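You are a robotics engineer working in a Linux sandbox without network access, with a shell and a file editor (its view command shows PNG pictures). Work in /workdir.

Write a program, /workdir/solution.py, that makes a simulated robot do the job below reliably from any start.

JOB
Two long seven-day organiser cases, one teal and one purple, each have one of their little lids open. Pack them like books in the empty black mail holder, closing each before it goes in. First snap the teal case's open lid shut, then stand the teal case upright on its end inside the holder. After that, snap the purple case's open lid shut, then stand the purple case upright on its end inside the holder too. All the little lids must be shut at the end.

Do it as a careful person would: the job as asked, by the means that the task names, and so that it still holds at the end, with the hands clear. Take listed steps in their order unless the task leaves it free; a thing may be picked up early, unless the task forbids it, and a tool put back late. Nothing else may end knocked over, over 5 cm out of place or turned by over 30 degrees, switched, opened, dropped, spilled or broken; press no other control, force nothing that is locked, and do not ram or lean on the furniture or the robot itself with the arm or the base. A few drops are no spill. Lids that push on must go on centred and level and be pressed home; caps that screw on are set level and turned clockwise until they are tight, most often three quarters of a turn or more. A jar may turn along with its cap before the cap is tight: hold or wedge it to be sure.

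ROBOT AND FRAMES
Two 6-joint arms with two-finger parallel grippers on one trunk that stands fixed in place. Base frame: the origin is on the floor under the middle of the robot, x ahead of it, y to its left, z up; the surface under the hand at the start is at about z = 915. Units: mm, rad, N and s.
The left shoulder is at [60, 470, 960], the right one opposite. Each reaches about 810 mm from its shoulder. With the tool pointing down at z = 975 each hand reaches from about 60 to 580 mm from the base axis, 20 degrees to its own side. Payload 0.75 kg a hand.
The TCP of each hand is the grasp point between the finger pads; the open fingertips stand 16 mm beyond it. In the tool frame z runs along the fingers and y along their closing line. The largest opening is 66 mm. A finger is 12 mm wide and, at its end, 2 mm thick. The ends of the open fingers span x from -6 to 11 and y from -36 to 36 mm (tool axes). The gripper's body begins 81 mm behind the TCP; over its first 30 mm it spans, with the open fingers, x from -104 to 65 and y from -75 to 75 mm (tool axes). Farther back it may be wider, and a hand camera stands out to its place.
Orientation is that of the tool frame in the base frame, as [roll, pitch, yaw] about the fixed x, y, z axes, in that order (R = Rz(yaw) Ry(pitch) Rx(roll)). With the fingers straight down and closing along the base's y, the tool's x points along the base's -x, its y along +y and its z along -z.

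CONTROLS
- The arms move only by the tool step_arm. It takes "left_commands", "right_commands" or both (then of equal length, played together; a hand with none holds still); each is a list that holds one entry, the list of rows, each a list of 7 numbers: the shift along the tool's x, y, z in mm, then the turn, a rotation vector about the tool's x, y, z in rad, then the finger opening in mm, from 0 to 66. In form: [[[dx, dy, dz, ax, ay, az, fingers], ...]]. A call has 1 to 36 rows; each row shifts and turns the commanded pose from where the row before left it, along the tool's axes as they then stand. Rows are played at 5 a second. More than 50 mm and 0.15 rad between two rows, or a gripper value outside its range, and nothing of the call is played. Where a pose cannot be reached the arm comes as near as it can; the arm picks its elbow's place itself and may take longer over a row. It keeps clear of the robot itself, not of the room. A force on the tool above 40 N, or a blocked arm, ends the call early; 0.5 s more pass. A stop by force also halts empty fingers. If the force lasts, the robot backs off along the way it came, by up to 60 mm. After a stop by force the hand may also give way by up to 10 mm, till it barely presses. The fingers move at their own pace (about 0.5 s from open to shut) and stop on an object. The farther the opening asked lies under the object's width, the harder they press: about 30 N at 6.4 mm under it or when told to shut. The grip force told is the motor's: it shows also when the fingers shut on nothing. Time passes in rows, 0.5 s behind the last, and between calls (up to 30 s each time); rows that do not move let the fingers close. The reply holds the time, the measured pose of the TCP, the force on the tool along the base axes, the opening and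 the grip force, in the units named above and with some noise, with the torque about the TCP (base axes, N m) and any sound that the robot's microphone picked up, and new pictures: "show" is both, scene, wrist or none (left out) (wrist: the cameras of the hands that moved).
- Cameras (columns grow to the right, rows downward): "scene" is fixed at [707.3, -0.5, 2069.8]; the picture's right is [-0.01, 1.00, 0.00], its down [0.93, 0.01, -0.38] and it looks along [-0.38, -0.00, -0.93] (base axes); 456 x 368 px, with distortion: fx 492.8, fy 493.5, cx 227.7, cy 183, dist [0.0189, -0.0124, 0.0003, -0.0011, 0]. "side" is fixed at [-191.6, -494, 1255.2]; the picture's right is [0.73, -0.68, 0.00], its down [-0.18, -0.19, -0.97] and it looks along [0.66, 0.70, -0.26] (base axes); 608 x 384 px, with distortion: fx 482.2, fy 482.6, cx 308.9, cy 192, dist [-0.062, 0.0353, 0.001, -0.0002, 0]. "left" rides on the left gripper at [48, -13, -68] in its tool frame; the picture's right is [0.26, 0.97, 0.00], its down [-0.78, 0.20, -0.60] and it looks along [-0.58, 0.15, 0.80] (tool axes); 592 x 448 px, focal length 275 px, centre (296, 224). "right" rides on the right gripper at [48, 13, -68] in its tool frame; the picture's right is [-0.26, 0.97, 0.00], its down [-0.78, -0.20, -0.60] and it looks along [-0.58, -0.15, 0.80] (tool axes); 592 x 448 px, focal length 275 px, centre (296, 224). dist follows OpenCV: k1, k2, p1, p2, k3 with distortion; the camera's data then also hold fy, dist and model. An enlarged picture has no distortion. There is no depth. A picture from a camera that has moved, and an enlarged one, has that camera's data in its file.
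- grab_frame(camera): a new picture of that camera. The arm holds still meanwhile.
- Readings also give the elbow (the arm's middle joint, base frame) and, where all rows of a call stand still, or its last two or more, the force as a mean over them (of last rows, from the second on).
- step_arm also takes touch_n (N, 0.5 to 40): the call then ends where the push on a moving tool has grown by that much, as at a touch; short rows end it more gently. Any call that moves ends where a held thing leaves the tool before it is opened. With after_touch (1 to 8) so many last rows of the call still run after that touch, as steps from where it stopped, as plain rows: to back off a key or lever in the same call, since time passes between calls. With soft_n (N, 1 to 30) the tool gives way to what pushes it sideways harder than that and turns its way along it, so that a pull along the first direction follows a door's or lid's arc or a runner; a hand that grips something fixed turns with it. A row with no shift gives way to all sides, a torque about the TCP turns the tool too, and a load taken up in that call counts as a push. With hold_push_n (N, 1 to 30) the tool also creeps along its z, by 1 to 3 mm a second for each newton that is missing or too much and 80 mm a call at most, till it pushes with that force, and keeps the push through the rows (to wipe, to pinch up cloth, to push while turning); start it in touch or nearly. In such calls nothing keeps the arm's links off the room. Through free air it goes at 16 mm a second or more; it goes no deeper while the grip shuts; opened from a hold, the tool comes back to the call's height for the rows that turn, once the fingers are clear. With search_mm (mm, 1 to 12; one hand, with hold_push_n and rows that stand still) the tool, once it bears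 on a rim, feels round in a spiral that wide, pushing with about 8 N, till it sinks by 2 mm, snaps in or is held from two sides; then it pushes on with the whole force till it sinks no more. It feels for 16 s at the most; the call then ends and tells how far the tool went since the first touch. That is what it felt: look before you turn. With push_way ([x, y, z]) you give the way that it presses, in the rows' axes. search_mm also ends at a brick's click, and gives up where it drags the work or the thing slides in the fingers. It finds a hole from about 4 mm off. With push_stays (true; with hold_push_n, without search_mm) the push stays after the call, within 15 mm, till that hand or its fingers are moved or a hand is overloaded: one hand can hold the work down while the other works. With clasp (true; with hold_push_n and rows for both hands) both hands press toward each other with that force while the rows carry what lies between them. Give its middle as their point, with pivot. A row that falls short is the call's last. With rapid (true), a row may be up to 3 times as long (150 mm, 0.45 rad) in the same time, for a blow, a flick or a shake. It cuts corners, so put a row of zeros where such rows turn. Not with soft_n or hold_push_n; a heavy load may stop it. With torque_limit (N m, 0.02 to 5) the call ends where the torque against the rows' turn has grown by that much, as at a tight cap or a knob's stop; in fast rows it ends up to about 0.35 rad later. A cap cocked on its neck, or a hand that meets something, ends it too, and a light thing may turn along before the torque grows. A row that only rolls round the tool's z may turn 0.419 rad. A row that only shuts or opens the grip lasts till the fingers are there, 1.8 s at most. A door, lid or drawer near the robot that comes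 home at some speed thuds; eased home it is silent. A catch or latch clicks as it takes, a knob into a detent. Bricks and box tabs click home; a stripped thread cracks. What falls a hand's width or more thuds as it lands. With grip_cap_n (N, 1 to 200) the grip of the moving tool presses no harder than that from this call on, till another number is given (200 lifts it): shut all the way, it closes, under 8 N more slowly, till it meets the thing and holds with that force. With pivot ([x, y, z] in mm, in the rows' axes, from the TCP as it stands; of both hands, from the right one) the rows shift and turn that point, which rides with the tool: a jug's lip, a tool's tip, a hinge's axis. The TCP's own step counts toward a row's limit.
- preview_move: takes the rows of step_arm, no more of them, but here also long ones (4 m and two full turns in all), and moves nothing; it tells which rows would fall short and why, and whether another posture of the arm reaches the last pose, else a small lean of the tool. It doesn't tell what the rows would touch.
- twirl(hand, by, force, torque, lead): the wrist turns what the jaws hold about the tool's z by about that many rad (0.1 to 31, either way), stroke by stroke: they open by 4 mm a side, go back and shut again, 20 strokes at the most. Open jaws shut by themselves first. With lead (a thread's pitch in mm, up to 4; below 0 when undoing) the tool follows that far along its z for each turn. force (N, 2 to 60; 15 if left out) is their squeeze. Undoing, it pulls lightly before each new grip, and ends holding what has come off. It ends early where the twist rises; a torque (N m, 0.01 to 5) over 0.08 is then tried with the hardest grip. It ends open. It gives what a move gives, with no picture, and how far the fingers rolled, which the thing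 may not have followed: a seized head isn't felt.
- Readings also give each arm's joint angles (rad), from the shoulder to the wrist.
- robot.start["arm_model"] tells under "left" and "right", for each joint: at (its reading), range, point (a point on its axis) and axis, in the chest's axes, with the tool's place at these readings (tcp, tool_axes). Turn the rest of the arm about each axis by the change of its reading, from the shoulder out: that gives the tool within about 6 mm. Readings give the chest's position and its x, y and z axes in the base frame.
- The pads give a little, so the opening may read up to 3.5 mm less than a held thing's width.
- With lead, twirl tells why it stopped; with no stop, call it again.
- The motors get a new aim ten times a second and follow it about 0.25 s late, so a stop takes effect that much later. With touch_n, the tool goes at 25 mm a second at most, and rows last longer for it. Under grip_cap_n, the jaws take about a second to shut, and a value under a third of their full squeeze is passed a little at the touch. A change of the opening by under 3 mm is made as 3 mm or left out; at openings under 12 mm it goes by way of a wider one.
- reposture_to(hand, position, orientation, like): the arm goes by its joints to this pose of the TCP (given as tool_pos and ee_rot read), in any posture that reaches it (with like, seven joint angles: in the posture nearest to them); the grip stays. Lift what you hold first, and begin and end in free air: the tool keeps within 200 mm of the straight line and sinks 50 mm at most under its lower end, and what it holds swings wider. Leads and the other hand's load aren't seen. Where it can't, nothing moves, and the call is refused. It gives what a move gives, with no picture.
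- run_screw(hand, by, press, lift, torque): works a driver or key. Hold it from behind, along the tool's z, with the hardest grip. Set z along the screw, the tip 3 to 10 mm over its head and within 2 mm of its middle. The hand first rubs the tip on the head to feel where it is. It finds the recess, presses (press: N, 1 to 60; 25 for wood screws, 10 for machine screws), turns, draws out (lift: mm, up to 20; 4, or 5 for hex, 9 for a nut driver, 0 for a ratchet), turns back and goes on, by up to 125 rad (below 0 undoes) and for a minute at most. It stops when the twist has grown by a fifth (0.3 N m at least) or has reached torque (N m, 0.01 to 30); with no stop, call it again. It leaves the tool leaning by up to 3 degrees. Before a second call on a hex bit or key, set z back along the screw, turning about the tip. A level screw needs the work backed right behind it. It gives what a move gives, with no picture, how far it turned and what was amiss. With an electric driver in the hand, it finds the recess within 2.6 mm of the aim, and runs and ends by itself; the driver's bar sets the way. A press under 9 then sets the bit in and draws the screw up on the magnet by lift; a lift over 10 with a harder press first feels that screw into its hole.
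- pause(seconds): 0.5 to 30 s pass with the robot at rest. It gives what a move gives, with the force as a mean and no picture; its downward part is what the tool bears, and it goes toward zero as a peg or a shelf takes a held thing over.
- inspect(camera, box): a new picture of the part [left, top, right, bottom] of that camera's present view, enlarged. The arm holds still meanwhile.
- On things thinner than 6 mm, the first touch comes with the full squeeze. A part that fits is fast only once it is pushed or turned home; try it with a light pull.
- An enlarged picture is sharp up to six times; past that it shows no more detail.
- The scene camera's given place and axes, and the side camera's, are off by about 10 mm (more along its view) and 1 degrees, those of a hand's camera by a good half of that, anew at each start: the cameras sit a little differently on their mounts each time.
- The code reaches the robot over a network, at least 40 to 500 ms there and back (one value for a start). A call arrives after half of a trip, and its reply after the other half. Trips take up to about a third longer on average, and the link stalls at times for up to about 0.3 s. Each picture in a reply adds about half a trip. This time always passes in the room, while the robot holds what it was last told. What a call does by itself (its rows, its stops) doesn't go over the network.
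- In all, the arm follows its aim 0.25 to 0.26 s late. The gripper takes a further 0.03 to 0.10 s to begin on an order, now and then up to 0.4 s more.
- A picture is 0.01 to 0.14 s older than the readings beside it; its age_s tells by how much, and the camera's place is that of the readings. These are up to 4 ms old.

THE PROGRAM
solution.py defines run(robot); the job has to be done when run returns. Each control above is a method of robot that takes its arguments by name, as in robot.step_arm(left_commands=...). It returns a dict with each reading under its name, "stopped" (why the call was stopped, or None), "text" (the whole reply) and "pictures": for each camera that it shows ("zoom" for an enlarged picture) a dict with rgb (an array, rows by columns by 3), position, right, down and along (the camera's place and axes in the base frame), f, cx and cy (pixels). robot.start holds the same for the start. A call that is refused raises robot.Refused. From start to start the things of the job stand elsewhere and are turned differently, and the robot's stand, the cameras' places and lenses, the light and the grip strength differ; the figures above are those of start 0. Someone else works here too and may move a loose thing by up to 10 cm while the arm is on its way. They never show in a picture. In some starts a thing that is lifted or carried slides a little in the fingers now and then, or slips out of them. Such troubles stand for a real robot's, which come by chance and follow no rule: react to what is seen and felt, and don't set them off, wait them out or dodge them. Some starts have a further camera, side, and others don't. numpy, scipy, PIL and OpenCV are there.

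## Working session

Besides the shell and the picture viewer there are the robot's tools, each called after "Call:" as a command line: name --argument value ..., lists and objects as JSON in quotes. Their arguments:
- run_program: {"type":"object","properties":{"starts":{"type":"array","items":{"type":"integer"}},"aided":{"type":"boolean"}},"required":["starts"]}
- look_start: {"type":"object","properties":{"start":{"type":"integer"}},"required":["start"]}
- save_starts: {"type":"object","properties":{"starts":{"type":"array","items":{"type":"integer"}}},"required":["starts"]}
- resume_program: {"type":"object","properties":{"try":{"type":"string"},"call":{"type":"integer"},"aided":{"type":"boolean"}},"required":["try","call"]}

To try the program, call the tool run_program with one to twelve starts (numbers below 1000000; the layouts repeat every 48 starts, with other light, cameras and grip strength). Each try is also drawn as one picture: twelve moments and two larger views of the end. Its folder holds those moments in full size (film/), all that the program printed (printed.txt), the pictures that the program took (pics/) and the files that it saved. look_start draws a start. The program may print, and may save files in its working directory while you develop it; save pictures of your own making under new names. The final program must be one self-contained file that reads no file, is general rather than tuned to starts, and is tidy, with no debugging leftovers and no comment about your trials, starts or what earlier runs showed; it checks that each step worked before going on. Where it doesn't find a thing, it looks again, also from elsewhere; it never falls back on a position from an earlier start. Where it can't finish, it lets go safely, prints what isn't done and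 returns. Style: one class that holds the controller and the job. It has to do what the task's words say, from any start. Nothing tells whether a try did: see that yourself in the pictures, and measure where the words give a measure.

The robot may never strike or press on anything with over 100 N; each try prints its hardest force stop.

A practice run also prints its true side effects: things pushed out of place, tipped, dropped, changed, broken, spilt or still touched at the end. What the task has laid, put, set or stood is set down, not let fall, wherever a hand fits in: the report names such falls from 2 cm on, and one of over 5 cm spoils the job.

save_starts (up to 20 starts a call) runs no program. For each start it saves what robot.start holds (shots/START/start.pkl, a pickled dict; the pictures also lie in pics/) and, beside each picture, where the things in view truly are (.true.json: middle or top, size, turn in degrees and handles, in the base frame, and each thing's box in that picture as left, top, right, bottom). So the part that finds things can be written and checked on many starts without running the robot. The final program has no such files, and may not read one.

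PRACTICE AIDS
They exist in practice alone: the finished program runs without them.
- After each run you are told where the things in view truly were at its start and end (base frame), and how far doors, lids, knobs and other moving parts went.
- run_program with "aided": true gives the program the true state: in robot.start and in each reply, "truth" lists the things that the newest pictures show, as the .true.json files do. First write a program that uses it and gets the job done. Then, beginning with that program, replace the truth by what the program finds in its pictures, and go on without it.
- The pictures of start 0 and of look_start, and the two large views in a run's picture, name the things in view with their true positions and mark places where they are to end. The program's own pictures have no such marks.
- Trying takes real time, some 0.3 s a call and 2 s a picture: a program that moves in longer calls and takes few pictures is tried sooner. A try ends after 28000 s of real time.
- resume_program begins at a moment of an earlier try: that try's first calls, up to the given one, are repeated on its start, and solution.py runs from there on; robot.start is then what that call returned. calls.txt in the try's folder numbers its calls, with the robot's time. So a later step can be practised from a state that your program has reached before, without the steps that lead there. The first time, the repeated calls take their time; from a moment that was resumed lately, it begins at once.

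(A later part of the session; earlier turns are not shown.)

View /workdir/runs/019_start353/film.png

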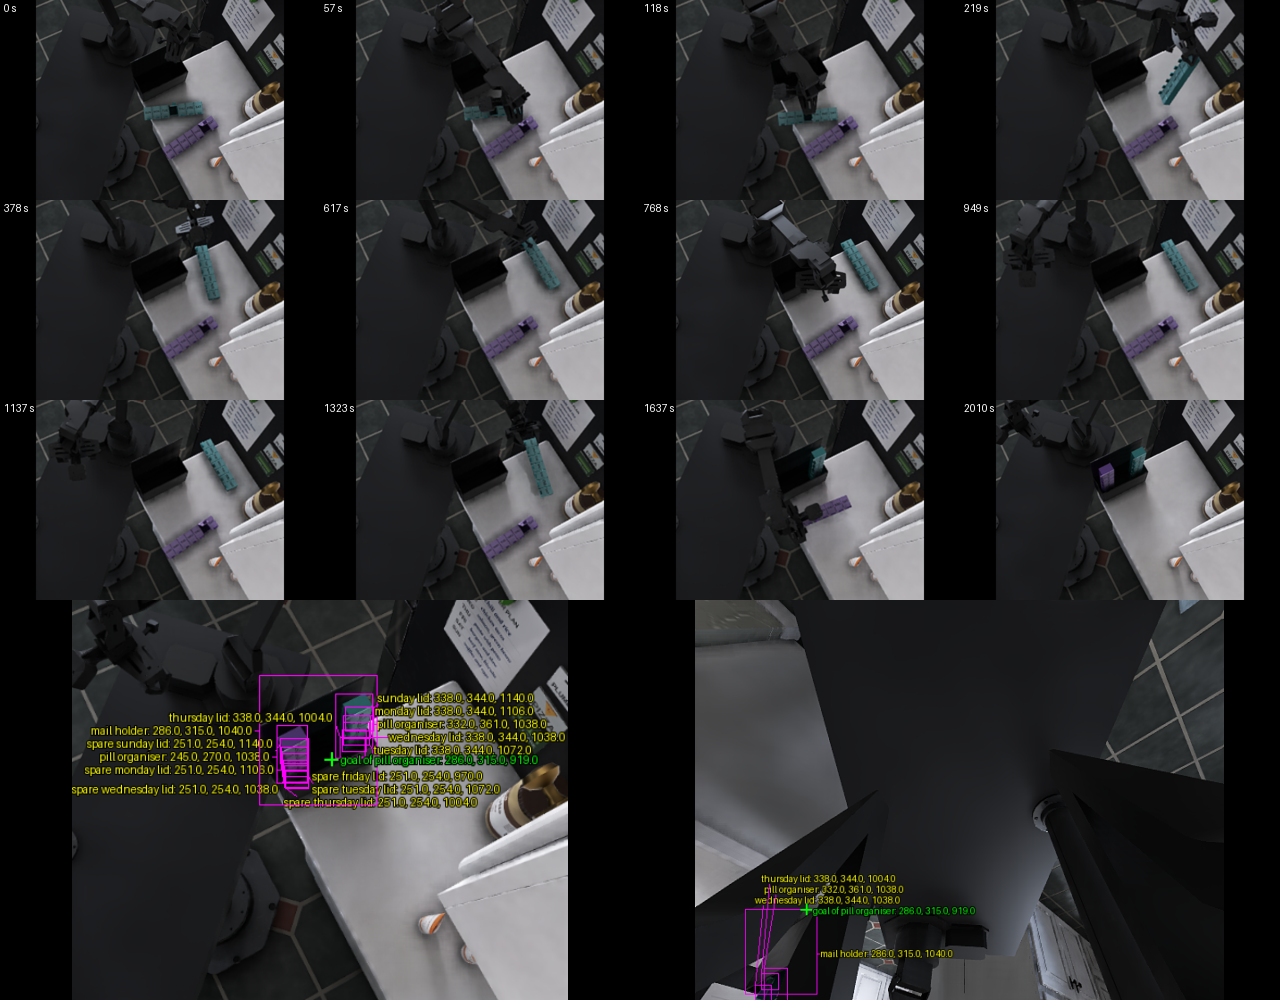

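```bash
cd /workdir; wc -l src/*.py; cat src/job.py
```

```text
   320 src/geometry.py
   765 src/job.py
   450 src/planning.py
   485 src/vision.py
  2020 total


# ---------------------------------------------------------------- the job

class Packer:
    """Drives the robot through the job. A step that doesn't go as planned raises RuntimeError."""

    def __init__(self, robot):
        self.robot, self.now = robot, robot.start
        views = {name: make_view(picture) for name, picture in robot.start["pictures"].items()}
        self.cameras = {name: views[name] for name in ("scene", "side") if name in views}
        self.belief = self.prior = blank_belief()      # as it is now, and as it was before the last look
        for name, view in self.cameras.items():
            assume(self.belief, name, view.T, (8, 8, 8, 0.7, 0.7, 0.7))
        self.arms = [Record(side=side, skew=np.eye(4), jacobian=np.zeros((6, 6)), lead=np.zeros(6), avoid=[],
                            opening=WIDE_OPEN, home=None, seen_at=None, trail=[]) for side in SHOULDER]
        for arm in self.arms:
            arm.lens = inv(self.reading(arm)) @ views[arm.side].T
            arm.fingers = [self.finger_sight(arm, views[arm.side])]
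            assume(self.belief, arm.side, np.eye(4), (3, 3, 3, 1.5, 1.5, 4))
            assume(self.belief, arm.side + " lens", arm.lens, (4, 4, 5, 0.4, 0.4, 0.4))
        self.found = []        # the things whose places are known
        self.displaced = []    # those that the last look found somewhere else
        self.lids = {name: {} for name in ("holder",) + COLOURS}      # the open lids, with their angles
        self.touched = set()   # the cases that the fingers have been at; the others lie lids up with one lid open
        self.packed = []       # the cases that stand in the holder
        self.held = None       # the case in the fingers: its colour, the arm, the grasp and the plan
        self.corner = None     # where the holder first stood, once it has been moved
        self.slots = None      # the places along the holder for the first case, with their costs
        self.aim = None        # the pose that a hand last went for
        self.shunned = []      # such poses that led to a setback
        self.setbacks = []     # since the last lid was shut or case packed
        self.silent = []       # the lids that were pressed as hard as can be without a click, once for each time
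        self.clicks = 0
        self.surveyed = False  # whether the work has been seen with both arms out of the way
        self.unsure = True     # whether everything has to be looked at before the next step
        self.update(robot.start)

    # ------------------------------------------------------------ where things are

    def update(self, reply):
        """Take in a reply's readings."""
        self.now = reply
        for arm in self.arms:
            before, arm.jacobian = arm.jacobian, tool_jacobian(arm.side, self.joints(arm))
            carry_over(self.belief, arm.side, arm.jacobian - before)
        self.believe(self.belief)

    def reading(self, arm):
        R = Rotation.from_euler("xyz", self.now[arm.side + "_ee_rot"]).as_matrix()
        return pose(R, self.now[arm.side + "_tool_pos"])

    def joints(self, arm):
        return np.delete(self.now[arm.side + "_joint angles"], 2)

    def width(self, arm):
        return self.now[arm.side + "_width"]

    def hand(self, arm):
        return self.reading(arm) @ arm.skew

    def reading_for(self, arm, T):
        """What the readings will be when the real hand is at T."""
        q = joints_for(arm, T)
        change = tool_jacobian(arm.side, q) - arm.jacobian if np.isfinite(q).all() else np.zeros((6, 6))
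        return T @ inv(nudge(arm.skew, change @ self.belief.offsets[arm.side + " joints"]))

    def other(self, arm):
        return self.arms[arm is self.arms[0]]

    def chain(self, name):
        if self.held and name == self.held.colour:
            return [self.reading(self.held.arm), self.held.arm.side, name, inv(self.held.grasp)]
        return ["holder", name] if name in self.packed else [name]

    def where(self, name):
        return chained(self.belief, self.chain(name))

    def from_holder(self, colour):
        return inv(self.where("holder")) @ self.where(colour)

    def grasp(self):
        """The hand in the held case's frame."""
        return inv(self.where(self.held.colour)) @ self.hand(self.held.arm)

    def shape(self, name):
        T = self.where(name)
        return holder_solid(T) if name == "holder" else case_solid(T, self.lids[name])

    def world(self, without=None):
        """The obstacles, as planning needs them."""
        H = self.where("holder")
        room = H if self.corner is None else self.corner
        cases = [colour for colour in COLOURS if colour != without and colour in self.found]
        return Record(H=H, room=room, holder=holder_solid(H), fixed=moved(room, KEEP_OUT) + ROBOT_STAND,
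                      counter=box((*COUNTER_FROM, -400), (*COUNTER_TO, 0), room), shunned=self.shunned,
                      standing=[b for colour in cases if colour in self.packed for b in self.shape(colour)],
                      lying=[b for colour in cases if colour not in self.packed for b in self.shape(colour)])

    # ------------------------------------------------------------ looking

    def believe(self, belief):
        self.belief = belief
        for arm in self.arms:
            arm.skew = belief.pose[arm.side]

    def wide_shots(self, margin, boxes=()):
        """The fixed cameras' pictures, enlarged round the boxes and the things found, with the cameras' chains."""
        corners = np.array(list(product((-1, 1), repeat=3)))
        boxes = [*boxes] + [b for name in self.found for b in self.shape(name)]
        points = np.vstack([apply(T, corners * half) for T, half in boxes])
        shots = []
        for camera, whole in self.cameras.items():
            X = apply(inv(self.belief.pose[camera]), points)
            u, rim = project(whole, X), margin * whole.K[0, 0] / X[:, 2].mean()
            half = min(((np.ptp(u, axis=0) + 2 * rim) / whole.size).max(), 1) * whole.size / 2
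            middle = np.clip((u.min(0) + u.max(0)) / 2, half, whole.size - half)
            part = np.r_[middle - half, middle + half].round().astype(int).tolist()
            view = make_view(self.robot.inspect(camera=camera, box=part)["pictures"]["zoom"])
            shots.append((view, [camera, inv(whole.T) @ view.T]))
        return shots

    def whole_shots(self):
        return [(make_view(self.robot.grab_frame(camera=camera)["pictures"][camera]), [camera])
                for camera in self.cameras]

    def hand_shot(self, arm):
        view = make_view(self.robot.grab_frame(camera=arm.side)["pictures"][arm.side])
        return view, [self.reading(arm), arm.side, arm.side + " lens"]

    def sights(self, shots, name):
        balls = [arm_balls(arm.side, self.joints(arm), self.width(arm), arm.skew) for arm in self.arms]
        centres, radii = map(np.concatenate, zip(*balls))
        others = [b for other in self.found if other != name for b in self.shape(other)]
        sights = []
        for view, eye in shots:
            T = chained(self.belief, eye)
            screens = others + [self.world().counter] * bool(T[2, 3] < COUNTER_Z + 10)
            sights.append(Record(name=name, lids=self.lids[name], view=view, eye=eye, thing=self.chain(name),
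                                 depth=depth_map(view, T, centres, radii, screens)))
        return sights

    def finger_sight(self, arm, view):
        return Record(name=arm.side + " lens", lids={}, opening=self.width(arm), view=view, eye=[arm.side + " lens"],
                      thing=[], depth=np.full(view.im.shape[:2], 1e4, np.float32))

    def calibrate(self, arm, sight):
        """Find out how a hand's camera sits on its mount, from its first sights of the open fingers."""
        def merit(belief):      # sights against a bright background count most
            return sum(finger_contrast(one, inv(belief.pose[one.name])[None])[0] ** 2 for one in arm.fingers)

        arm.fingers.append(sight)
        best = max((refitted(self.belief, arm.fingers, T, (1.5, 1.5, 2, 0.4, 0.4, 0.4))
                    for T in lens_poses(arm.lens, arm.fingers)), key=merit)
        if arm.seen_at is None or merit(best) > 1.1 * merit(self.belief):
            loosen(best, arm.side, (3, 3, 3, 0, 0, 0))
            self.believe(best)

    def find_holder(self, shots):
        """Search for the holder, among the poses that leave the cases on the counter."""
        cases = [self.where(colour)[:, 3] for colour in COLOURS if colour in self.found]
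        sights = self.sights(shots, "holder")
        T = poses_on_counter(self.belief, sights, [np.eye(4)], cases[-1] if cases else AHEAD, 450)
        astray = sum(~on_counter((inv(T) @ case)[:, :2], (0, 0, 0, 70)) for case in cases) + np.zeros(len(T))
        best = identify(self.belief, sights, best_fits(self.belief, sights, T[astray == astray.min()], 5), 30 * LEVEL)
        if best.score < 15:
            raise RuntimeError("the holder is not to be seen")
        self.believe(best.belief)
        self.found = [name for name in self.found if name != "holder"] + ["holder"]

    def case_fits(self, sights, here):
        """The best fits of a case, last known to be 'here', among ever less likely kinds of poses."""
        def fit(T, free, spread, fewest_lids=0):
            return identify(self.belief, sights, best_fits(self.belief, sights, T, 3, free), spread, fewest_lids)

        def lying(rests):
            return poses_on_counter(self.belief, sights, rests, AHEAD, 500)

        H, fewest = self.where("holder"), int(sights[0].name not in self.touched)
        if "holder" in self.found and is_inside(inv(H) @ here):
            yield identify(self.belief, sights, [here], 3 * ANYHOW)
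        yield max(identify(self.belief, sights, [here], 3 * LEVEL, fewest),
                  fit(lying(RESTS[:1]), LEVEL, 30 * LEVEL, fewest), key=lambda result: result.score)
        if "holder" in self.found:
            yield fit(H @ poses_in_holder(), ANYHOW, 6 * ANYHOW)
            yield fit(lying(RESTS[1:]), LEVEL, 10 * LEVEL + ANYHOW)
            yield fit(lying(propped_rests()), ANYHOW, 6 * ANYHOW)

    def find_case(self, colour, shots):
        """Search for a case and note whether it stands in the holder; whether it was found."""
        here, best, touched = self.where(colour), Record(score=-15, share=0), colour in self.touched
        self.found, self.packed = ([name for name in names if name != colour] for names in (self.found, self.packed))
        assume(self.belief, colour, here, ANYHOW)
        for fit in self.case_fits(self.sights(shots, colour), here):
            if fit.score > best.score + 20:
                best = fit
            if best.share > (0.75 if touched else 0.5):
                break
        if best.score < 5:
            return False
        self.believe(best.belief)
        self.found.append(colour)
        self.lids[colour] = {**dict.fromkeys(self.lids[colour] if touched else (), AJAR), **best.lids}
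        if "holder" in self.found and is_packed(self.from_holder(colour)) and not self.lids[colour]:
            self.note_packed(colour)
        return True

    def note_packed(self, colour):
        assume(self.belief, colour, self.from_holder(colour), (4, 4, 2, 3, 3, 3))
        self.packed.append(colour)

    def seek(self, colour):
        """Search for a case with a hand's camera as well, over the counter and over the holder."""
        for spot in apply(self.world().room, (60, -170, 0)), apply(self.where("holder"), (0, 0, RIM)):
            plan = safest([plan_overlook(arm, self.belief.pose[arm.side + " lens"], spot, self.world())
                           for arm in self.arms])
            self.reach(plan.arm, plan.pose)
            self.look(plan.arm)
            found = self.find_case(colour, self.whole_shots() + [self.hand_shot(plan.arm)])
            self.park(plan.arm)
            if found:
                return
        raise RuntimeError(f"{title(colour)} is not to be seen")

    def has_moved(self, name, shots):
        """Whether a thing on the counter is now better seen somewhere else; if so, it is believed to be there."""
        sights, here = self.sights(shots, name), self.where(name)
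        near = poses_on_counter(self.belief, sights, [rest_of(here)], here[:2, 3], 140)
        places = best_fits(self.belief, sights, near, 2)
        fits, way = fit_at(self.belief, sights, np.array([here, places[0]])), twist(here, places[0])
        if fits[1] < fits[0] + 0.05 or np.linalg.norm(way[:2]) < 9 and abs(np.sin(way[5])) < 0.07:
            return False
        best = identify(self.belief, sights, places, 10 * LEVEL)
        if best.score < max(identify(self.belief, sights, [here], 2 * LEVEL).score, 0) + 40:
            return False
        self.believe(best.belief)
        far = size_of(twist(here, self.where(name))) > 12
        if far and name == "holder" and self.corner is None:
            self.corner = here
        return far

    def has_slid(self, sights, belief):
        """Whether the held case is better seen somewhere else in the fingers than that belief has it."""
        if share_seen(belief, sights) > 0.7:
            return False
        colour, slip = self.held.colour, self.belief.pose[self.held.colour]
        places = [slip, *best_fits(self.belief, sights, poses_in_hand(slip), 2, ANYHOW)]
        best = identify(self.belief, sights, places, 6 * ANYHOW)
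        if best.score < support(belief, sights) + 25:
            return False
        assume(self.belief, colour, best.belief.pose[colour], 2 * ANYHOW)
        return True

    def look(self, arm, wide=True):
        """Bring the belief up to date with a hand's camera and, if wide, the fixed ones; each thing's sights."""
        if arm.seen_at is None:
            self.grip(arm, WIDE_OPEN / 2)
            arm.fingers.append(self.finger_sight(arm, self.hand_shot(arm)[0]))
            self.grip(arm, WIDE_OPEN)
        close, shots = self.hand_shot(arm), self.wide_shots(70) if wide else []
        fingers = [] if self.held else [self.finger_sight(arm, close[0])]
        if fingers and arm.opening and len(arm.fingers) < 7:
            self.calibrate(arm, *fingers)
        loose = [name for name in self.found if self.chain(name) == [name]]
        self.displaced = [name for name in loose if wide and self.has_moved(name, shots)]
        for name in loose:
            loosen(self.belief, name, LEVEL)
        way = 0 if arm.seen_at is None else min(np.linalg.norm(self.joints(arm) - arm.seen_at), 1)
        loosen(self.belief, arm.side, np.repeat([1 + 2 * way, 0.7 + way], 3))
        arm.seen_at = self.joints(arm)
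        if self.held:
            loosen(self.belief, self.held.colour, (3, 1, 3, 2, 4, 2))
        seen = {name: self.sights(shots + [close], name) for name in self.found}
        sights = sum(seen.values(), [])
< truncated lines 281-438 >
...b in zip(way, way[1:]):
            q = joint_line(a, b, 25 if held else 32)
            for part in np.array_split(q, len(q) // (5 if held else 12) + 1):
                self.play(arm, forward(arm.side, part)[0] @ mover.skew, 40)
                arm.trail.clear()
                if held and not self.still_holds(load):
                    held.mishaps += 1
                    return False
        return True

    def reach(self, arm, T):
        """Take the hand to a pose; whether it got there."""
        self.park(self.other(arm))
        self.aim = T
        arrived = self.travel(arm, joints_for(arm, T))
        if arrived:
            self.move(arm, T, 4)
        return arrived

    def back_off(self, arm):
        """Lift shut fingers off whatever they touch; take others back the way they came out of free air."""
        trail, shut = np.array(arm.trail[::-1]), self.width(arm) < 15
        lifts = shift(z=np.array([55, 40, 25, 15])) @ self.hand(arm)
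        try:
            if shut:
                self.move(arm, lifts[np.minimum(leeway(joints_for(arm, lifts)), 0).argmax()], 12)
            if not self.held:
                self.grip(arm, WIDE_OPEN)
            if not shut:
                self.play(arm, trail, 8)
        finally:
            arm.trail.clear()

    def park(self, arm):
        if arm.home is None:
            eyes = [self.belief.pose[camera][:3, 3] for camera in self.cameras]
            arm.home = resting_posture(arm, self.joints(arm), eyes, self.world())
        if np.abs(self.joints(arm) - arm.home).max() > 0.15:
            self.travel(arm, arm.home)

    # ------------------------------------------------------------ the steps

    def stroke(self, colour, plan):
        """Lead the shut fingers, by sight, along a stroke's path till they hover to press; whether they did."""
        arm = plan.arm
        self.reach(arm, self.where(colour) @ plan.path[0])
        sights = self.look(arm)[colour]
        if self.was_mistaken(sights):
            return False
        self.confirm(sights)
        seen_close = self.is_seen(sights[-1:])
        self.grip(arm, 0)
        self.move(arm, self.where(colour) @ plan.path[0], 3)
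        self.move(arm, self.where(colour) @ plan.path[1], 3)
        sights = self.look(arm, wide=False)[colour]
        if not seen_close:
            self.confirm(sights)
        self.touched.add(colour)
        self.move(arm, self.where(colour) @ plan.path[1])
        self.play(arm, self.where(colour) @ plan.path[2:], 5)
        self.move(arm, self.where(colour) @ plan.path[-1], step=5)
        return True

    def lift_off(self, colour, plan):
        """End a stroke: lift the fingers off the case, open them and look at it; its sights."""
        arm = plan.arm
        self.move(arm, shift(z=30) @ self.hand(arm), 8)
        self.move(arm, self.where(colour) @ plan.path[0], 10)
        self.grip(arm, WIDE_OPEN)
        arm.trail.clear()
        loosen(self.belief, colour, 6 * LEVEL)
        return self.look(arm)[colour]

    def drag(self, colour, plan):
        """Draw a case along the counter with the fingertips on its lids."""
        if not self.stroke(colour, plan):
            return
        start = self.where(colour)
        self.press(plan.arm, 7, start @ plan.path[-1])
        for _ in range(2):
            self.press(plan.arm, 7, shift(*plan.way) @ start @ plan.path[-1])
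        assume(self.belief, colour, shift(*plan.way) @ start, 3 * LEVEL)
        self.lift_off(colour, plan)
        if size_of(twist(shift(*plan.way) @ start, self.where(colour))) > 0.6 * np.linalg.norm(plan.way):
            raise RuntimeError(f"{title(colour)} has not followed the fingers")

    def turn_up(self, colour):
        """Tip a case that lies on its side back onto its underside."""
        plan = plan_righting(self.arms, self.where(colour), self.lids[colour], self.world(colour))
        if plan.risk > TOO_RISKY:
            raise RuntimeError(f"{title(colour)} can't be turned lids up")
        self.unsure = self.stroke(colour, plan)

    def shut_lid(self, colour):
        """Sweep an open lid forward with the fingertips and press it, harder and harder, till it clicks."""
        plan = plan_closing(self.arms, self.where(colour), self.lids[colour], self.world(colour))
        if plan.risk > TOO_RISKY:
            raise RuntimeError(f"the open lid of {title(colour)} is out of reach")
        arm, lids, clicks = plan.arm, self.lids[colour], self.clicks
        lid = min(lids)
        try:
            if not self.stroke(colour, plan):
                return
            lids[lid] = AJAR
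            loosen(self.belief, colour, 2 * LEVEL)
            self.look(arm, wide=False)
            spot = self.where(colour) @ plan.path[-1]
            if self.clicks == clicks:
                self.move(arm, spot, 1.5, 5)
            with suppress(RuntimeError):      # the robot's force limit may end the pressing
                for force in (8, 12, 16, 20, 24, 27, 30):
                    if self.clicks == clicks:
                        self.press(arm, force, spot)
        finally:
            if self.clicks > clicks:
                del lids[lid]
        sights = self.lift_off(colour, plan)
        if lid in lids:      # the more often it is pressed in vain, the likelier it is that it is home already
            shut = with_lids(sights, {i: angle for i, angle in lids.items() if i != lid})
            if support(self.belief, shut) - support(self.belief, sights) > 20 - 15 * self.silent.count((colour, lid)):
                del lids[lid]
            self.silent.append((colour, lid))
        lids.update(read_lids(self.belief, sights, (20, 45, 70)))
        if lid in lids:
            raise RuntimeError(f"the lid of {title(colour)} has not snapped shut")
        self.setbacks.clear()

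    def take(self, colour):
        """Pick a case up, in the grasp that suits its way into the holder."""
        world, K = self.world(colour), self.where(colour)
        later = [other for other in self.unpacked() if other != colour]
        if later and self.slots is None:
            self.slots = slot_costs(self.arms, self.where(later[0]), world)
        slots = self.slots if later else dict.fromkeys(SLOTS, 0)
        faces = range(4) if is_inside(self.from_holder(colour)) and not self.lids[colour] else [face_up(K)]
        plan = safest([Record(**vars(plan_standing(self.arms, face, K, slots, world)), face=face) for face in faces])
        if plan.risk > TOO_RISKY:
            raise RuntimeError(f"there is no safe grasp on {title(colour)}")
        arm, plan.slots, plan.start = plan.arm, slots, K
        self.reach(arm, K @ plan.grasp @ shift(z=-55))
        sights = self.look(arm)[colour]
        if self.was_mistaken(sights):
            return
        self.confirm(sights)
        self.touched.add(colour)
        self.move(arm, self.where(colour) @ plan.grasp @ shift(z=-40))
        self.confirm(self.look(arm, wide=False)[colour])
        self.move(arm, self.where(colour) @ plan.grasp @ shift(z=-34), 1.5)
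        self.move(arm, self.where(colour) @ plan.grasp, step=6)
        self.grip(arm, 0)
        if abs(self.width(arm) - GRIP_WIDTHS[plan.face]) > 10:
            raise RuntimeError(f"the fingers have not got {title(colour)} as planned")
        grasp = inv(self.where(colour)) @ self.hand(arm)
        grasp = grasp @ shift(y=(inv(grasp) @ plan.grasp)[1, 3])      # the fingers have centred the case
        self.held = Record(colour=colour, arm=arm, grasp=grasp, plan=plan, origin=self.hand(arm), mishaps=0)
        assume(self.belief, colour, np.eye(4), (2, 1.5, 2, 3, 3, 3))
        arm.trail = [pick_path(self.hand(arm))[-1]]
        self.move(arm, arm.trail[0], 8, 8)
        arm.trail.clear()
        self.confirm(self.look(arm)[colour])

    def steer(self, target, within):
        """Bring the held case, by sight, to the pose that target() gives."""
        arm, colour = self.held.arm, self.held.colour
        for _ in range(4):
            self.move(arm, target() @ self.grasp(), 1.5, 8)
            self.confirm(self.look(arm)[colour])
            miss = size_of(twist(self.where(colour), target()))
            if miss < within:
                return
        if miss > 2.5 * within:
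            raise RuntimeError(f"{title(colour)} doesn't follow the hand")

    def let_go(self, by_sight=True):
        """Set the held case down on what lies just under it, open the fingers and draw them back."""
        arm, colour, start = self.held.arm, self.held.colour, self.hand(self.held.arm)
        for step in range(4):
            before = self.hand(arm)[2, 3]
            self.press(arm, 2, start)
            if step and before - self.hand(arm)[2, 3] < 1.5:
                break
        T = self.where(colour)
        if by_sight and height_of(T) > FLOOR + 12:
            raise RuntimeError(f"{title(colour)} has not come down")
        self.held = None
        assume(self.belief, colour, T, (4, 4, 2, 2, 2, 3))
        arm.trail = [self.hand(arm) @ shift(z=-50)]
        self.grip(arm, WIDE_OPEN)
        self.move(arm, arm.trail[0], 10, 6)
        arm.trail.clear()

    def lay_down(self, goal):
        """Lay the held case on the counter, at the goal or as near it as its grasp allows."""
        arm, colour, world = self.held.arm, self.held.colour, self.world(self.held.colour)
        places = lying_places(self.held.plan.face, world)
        risks = pick_table(arm, places, self.grasp()[None], world)[:, 0]
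        best = (risks + (np.abs(places - goal)[:, :3] * (10, 10, 10, 0.1)).max((1, 2))).argmin()
        if risks[best] > TOO_RISKY:
            raise RuntimeError(f"there is no place to lay {title(colour)} down")
        if not self.reach(arm, shift(z=45) @ places[best] @ self.grasp()):
            return
        self.confirm(self.look(arm)[colour])
        self.steer(lambda: shift(z=14) @ places[best], 4)
        self.let_go()
        assume(self.belief, colour, places[best], 6 * LEVEL)
        self.confirm(self.look(arm)[colour])

    def put_back(self):
        """Set the held case down, by feel, where it was picked up."""
        arm, origin = self.held.arm, self.held.origin
        if self.reach(arm, pick_path(origin)[-1]):
            self.move(arm, shift(z=20) @ origin, 5, 8)
            self.let_go(by_sight=False)
            self.unsure = True

    def way_in(self):
        """The held case's path into the holder, in the holder's frame; None if its grasp allows no safe one."""
        held, world = self.held, self.world(self.held.colour)
        risk, path = placings(held.arm, self.grasp()[None], np.sign(held.plan.path[-1][2, :1]), held.plan.slots, world)
        return inv(world.H) @ path[0] if risk[0] < held.plan.risk + 8 else None

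    def stand(self, path):
        """Lower the held case along its path into the holder and leave it standing there."""
        arm, colour = self.held.arm, self.held.colour
        if not self.reach(arm, self.where("holder") @ path[0] @ self.grasp()):
            return
        seen = self.look(arm)
        self.confirm(seen[colour])
        self.confirm(seen["holder"])
        path = self.way_in()
        if path is None:
            raise RuntimeError(f"{title(colour)} can't go in as it is held")
        far = size_of(twist(self.from_holder(colour), path[0])) > 30
        if far and not self.reach(arm, self.where("holder") @ path[0] @ self.grasp()):
            return
        for k, within in ((1, 5), (2, None), (3, 5), (4, None), (5, 3)):
            if within:
                self.steer(lambda: self.where("holder") @ path[k], within)
            else:
                self.move(arm, self.where("holder") @ path[k] @ self.grasp(), 3, 8)
        self.let_go()
        self.note_packed(colour)
        self.setbacks.clear()
        self.look(arm)
        self.unsure = True

    def advance(self, colour):
        """Take the next step with a case that is not in the fingers."""
        K, lids = self.where(colour), self.lids[colour]
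        level = abs(K[2, 0]) < 0.12 and height_of(K) < 8
        plan = level and face_up(K) == 0 and plan_dragging(self.arms, K, lids, self.world(colour))
        if plan:
            self.drag(colour, plan)
        elif lids and K[2, 2] > 0.9:
            self.shut_lid(colour)
        elif lids and level and face_up(K) % 2:
            self.turn_up(colour)
        else:
            self.take(colour)

    def carry_on(self):
        """Take the next step with the held case."""
        plan = self.held.plan
        if self.held.mishaps >= MOST_MISHAPS:
            return self.put_back()
        path = None if plan.path is None or self.lids[self.held.colour] else self.way_in()
        if path is None:
            self.lay_down(plan.start if plan.goal is None else plan.goal)
        else:
            self.stand(path)

    def attempt(self, step):
        """Take stock if need be, then take a step; whether all went well."""
        self.aim = None
        try:
            if self.unsure:
                for arm in self.arms:
                    if arm.trail:
                        self.back_off(arm)
                if not self.held:
                    self.survey()
                self.unsure = False
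            step()
            return True
        except (RuntimeError, ValueError, self.robot.Refused) as trouble:
            print("setback:", trouble)
            self.setbacks.append(str(trouble))
            self.shunned += [self.aim] * (self.aim is not None)
            self.unsure = True
            if self.held:
                self.held.mishaps += 3
            return False

    def unpacked(self):
        return [colour for colour in COLOURS if colour not in self.packed]

    def go_on(self):
        if self.held:
            self.carry_on()
        elif self.unpacked():
            self.advance(self.unpacked()[0])

    def withdraw(self):
        for _ in range(4):
            if self.held:
                self.put_back()
        for arm in self.arms:
            self.park(arm)

    def is_stuck(self):
        last = self.setbacks[-MOST_REPEATS:]
        return len(self.setbacks) > MOST_SETBACKS or len(last) == MOST_REPEATS and len(set(last)) == 1

    def run(self):
        """Go on step by step till a fresh look shows both cases packed; else withdraw and tell what is left."""
        for _ in range(MOST_STEPS):
            self.attempt(self.go_on)
            if not (self.unsure or self.unpacked()):
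                return
            if self.is_stuck():
                break
        for _ in range(3):
            if self.attempt(self.withdraw):
                break
        if self.unsure:
            print("not done: the last check of where everything is")
        for colour in self.unpacked():
            if self.lids[colour]:
                print(f"not done: a lid of {title(colour)} is open")
            print(f"not done: {title(colour)} doesn't stand in the holder")


def run(robot):
    Packer(robot).run()
```

```bash
cd /workdir; sed -n 278,442p src/job.py
```

```text
        nearby = [seen[name][-1] for name in self.found]
        if share_seen(belief, nearby) < 0.7:
            other = realigned(self.belief, arm.side, sights + fingers, nearby)
            if support(other, sights) > support(belief, sights) + 40:
                self.believe(other)
                return seen
        sound = [sight for sight in sights if share_seen(belief, [sight]) > 0.25]
        self.believe(belief if len(sound) == len(sights) else adjusted(self.belief, sound + fingers))
        return seen

    def still_holds(self, load):
        """Whether the hand's camera shows the held case still at 'load' in the tool frame."""
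        arm, colour = self.held.arm, self.held.colour
        if share_seen(self.belief, self.sights([self.hand_shot(arm)], colour)) < 0.55:
            self.look(arm)
        return size_of(twist(load, inv(self.grasp()))) < 14

    def is_seen(self, sights):
        return any(support(self.belief, [sight]) >= 10 for sight in sights)

    def confirm(self, sights):
        """Make sure that the last look saw a thing where it is believed to be, and found nothing moved."""
        if self.displaced:
            self.aim = None
            raise RuntimeError(f"{title(self.displaced[0])} has been moved")
        if not self.is_seen(sights):
            raise RuntimeError(f"{title(sights[0].name)} is not seen where it should be")

    def was_mistaken(self, sights):
        """Whether a close look shows a case the other way round, or with other lids open; if so, that is believed."""
        colour, here = sights[0].name, self.prior.pose[sights[0].name]
        best = identify(self.prior, sights, [here, here @ pose(turn(2, np.pi), (0, -8, 0))], 3 * LEVEL)
        turned = best.belief.pose[colour][:3, 0] @ here[:3, 0] < 0
        otherwise = turned or best.lids.keys() - self.lids[colour]
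        if not otherwise or best.score < max(support(self.belief, sights), 0) + 30:
            return False
        self.believe(best.belief)
        self.lids[colour] = best.lids
        return True

    def realign(self, shots):
        """Search for the pose of each fixed camera whose picture fits the belief badly; whether one was put right."""
        seen, before = [self.sights(shots, name) for name in self.found], self.belief
        for camera, own in zip(self.cameras, zip(*seen)):
            if share_seen(self.belief, own) < 0.7:
                other = realigned(self.belief, camera, sum(seen, []), own)
                if support(other, sum(seen, [])) > support(self.belief, sum(seen, [])) + 40:
                    self.believe(other)
        return self.belief is not before

    def first_look(self):
        """Find the things roughly, before an arm moves far; if the holder is hidden, draw the hands back a little."""
        shots = self.whole_shots()
        for colour in COLOURS:
            self.find_case(colour, shots) or self.find_case(colour, shots[:1])
        self.realign(shots)
        try:
            self.find_holder(self.wide_shots(300) if self.found else shots)
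        except RuntimeError:
            for arm in self.arms:
                self.play(arm, np.array([shift(-30, 0, 20) @ self.hand(arm)]), 6)
                arm.trail.clear()
            raise

    def survey(self):
        """Move both arms out of the way and find everything afresh."""
        if "holder" not in self.found:
            self.first_look()
        for arm in self.arms:
            self.park(arm)
            if arm.opening < WIDE_OPEN:
                self.grip(arm, WIDE_OPEN)
        shots = self.wide_shots(50, [box(*WORK_AREA, self.world().room)])
        for _ in range(3):
            if self.surveyed:
                self.has_moved("holder", shots)
            else:
                self.find_holder(shots)
            missing = [colour for colour in COLOURS if not self.find_case(colour, shots)]
            if not self.realign(shots):
                break
        self.surveyed = True
        for arm in self.arms:
            arm.avoid = arm_solid(self.other(arm).side, self.other(arm).home)
        for colour in missing:
            self.seek(colour)

    # ------------------------------------------------------------ moving

    def waypoints(self, arm, poses):
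        """The commands that take the hand through the poses: a joint that turns back gets a lead on its friction."""
        q, start = inverse(arm.side, self.reading(arm)), arm.lead
        for T in poses:
            goal = inverse(arm.side, T)
            if np.isfinite(goal - q).all():
                most, before = slack(arm.side, goal), arm.lead
                arm.lead = np.clip(before + 6 * (goal - q), -most, most)
                if np.abs(arm.lead - before).max() > 0.005:
                    yield forward(arm.side, q + arm.lead - start)[0]
                T = forward(arm.side, goal + arm.lead - start)[0]
            yield T
            q = goal

    def play(self, arm, poses, step=12, **options):
        """Move the hand through the given poses, at most 'step' mm a row."""
        here, rows, goals = self.reading(arm), [], [self.reading_for(arm, T) for T in poses]
        for goal in goals if options else self.waypoints(arm, goals):
            d = twist(here, goal)
            count = int(max(np.linalg.norm(d[:3]), 280 * np.linalg.norm(d[3:])) / step) + 1
            for T in nudge(here, d * np.arange(1, count + 1)[:, None] / count):
                rows.append([*twist(np.eye(4), inv(here) @ T).tolist(), float(arm.opening)])
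                here = T
        arm.trail.append(self.hand(arm))
        for first in range(0, len(rows), 36):
            self.update(self.robot.step_arm(**{arm.side + "_commands": [rows[first:first + 36]]}, **options))
            self.clicks += "heard" in self.now and "click" in str(self.now["heard"])
            if options or self.now["stopped"]:
                arm.lead = slack(arm.side, self.joints(arm)) * (0, 1, 0, 0, 0, 0)
            if self.held and self.width(self.held.arm) < 15:
                colour, self.held.arm.opening, self.held, self.aim = self.held.colour, WIDE_OPEN, None, None
                self.found.remove(colour)
                raise RuntimeError(f"{title(colour)} has slipped out of the fingers")
            if self.now["stopped"]:
                raise RuntimeError(f"the {arm.side} arm has met something")
            if "out of reach" in self.now["text"] and size_of(twist(self.hand(arm), poses[-1])) > 20:
                raise RuntimeError(f"the {arm.side} arm fell short")

    def move(self, arm, T, within=2.0, step=12):
        """Move the hand straight to T, and make up for what the soft joints fall short."""
        clicks = self.clicks
        for attempt in range(8):
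            self.play(arm, np.array([T, T]), step)
            if size_of(twist(self.hand(arm), T)) < within + max(attempt - 2, 0) or self.clicks > clicks:
                return
        raise RuntimeError(f"the {arm.side} hand is held up")

    def grip(self, arm, opening):
        arm.opening = opening
        self.play(arm, np.array([self.hand(arm)] * 2))

    def press(self, arm, force, over=None):
        """Let the hand sink till it presses with that force; meanwhile it goes to, or stays, over the given pose."""
        here = self.hand(arm)
        T = here if over is None else shift(z=here[2, 3] - over[2, 3]) @ over
        self.play(arm, np.array([T] * 8), 4, hold_push_n=force, push_way=(-here[2, :3]).tolist())

    def travel(self, arm, goal):
        """Take the arm to a posture, round all obstacles; whether it got there. It halts if its load slides."""
        held = self.held if self.held and self.held.arm is arm else None
        load, world = held and inv(self.grasp()), self.world(held and held.colour)
        mover = Record(**{**vars(arm), "avoid": arm_solid(self.other(arm).side, self.joints(self.other(arm)))})
        way = plan_travel(mover, self.joints(arm), goal, load, world) if leeway(goal) > -0.02 else None
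        if way is None:
            raise RuntimeError(f"there is no clear way for the {arm.side} arm")
        for a, b in zip(way, way[1:]):
            q = joint_line(a, b, 25 if held else 32)
            for part in np.array_split(q, len(q) // (5 if held else 12) + 1):
                self.play(arm, forward(arm.side, part)[0] @ mover.skew, 40)
                arm.trail.clear()
                if held and not self.still_holds(load):
                    held.mishaps += 1
                    return False
        return True

    def reach(self, arm, T):
```

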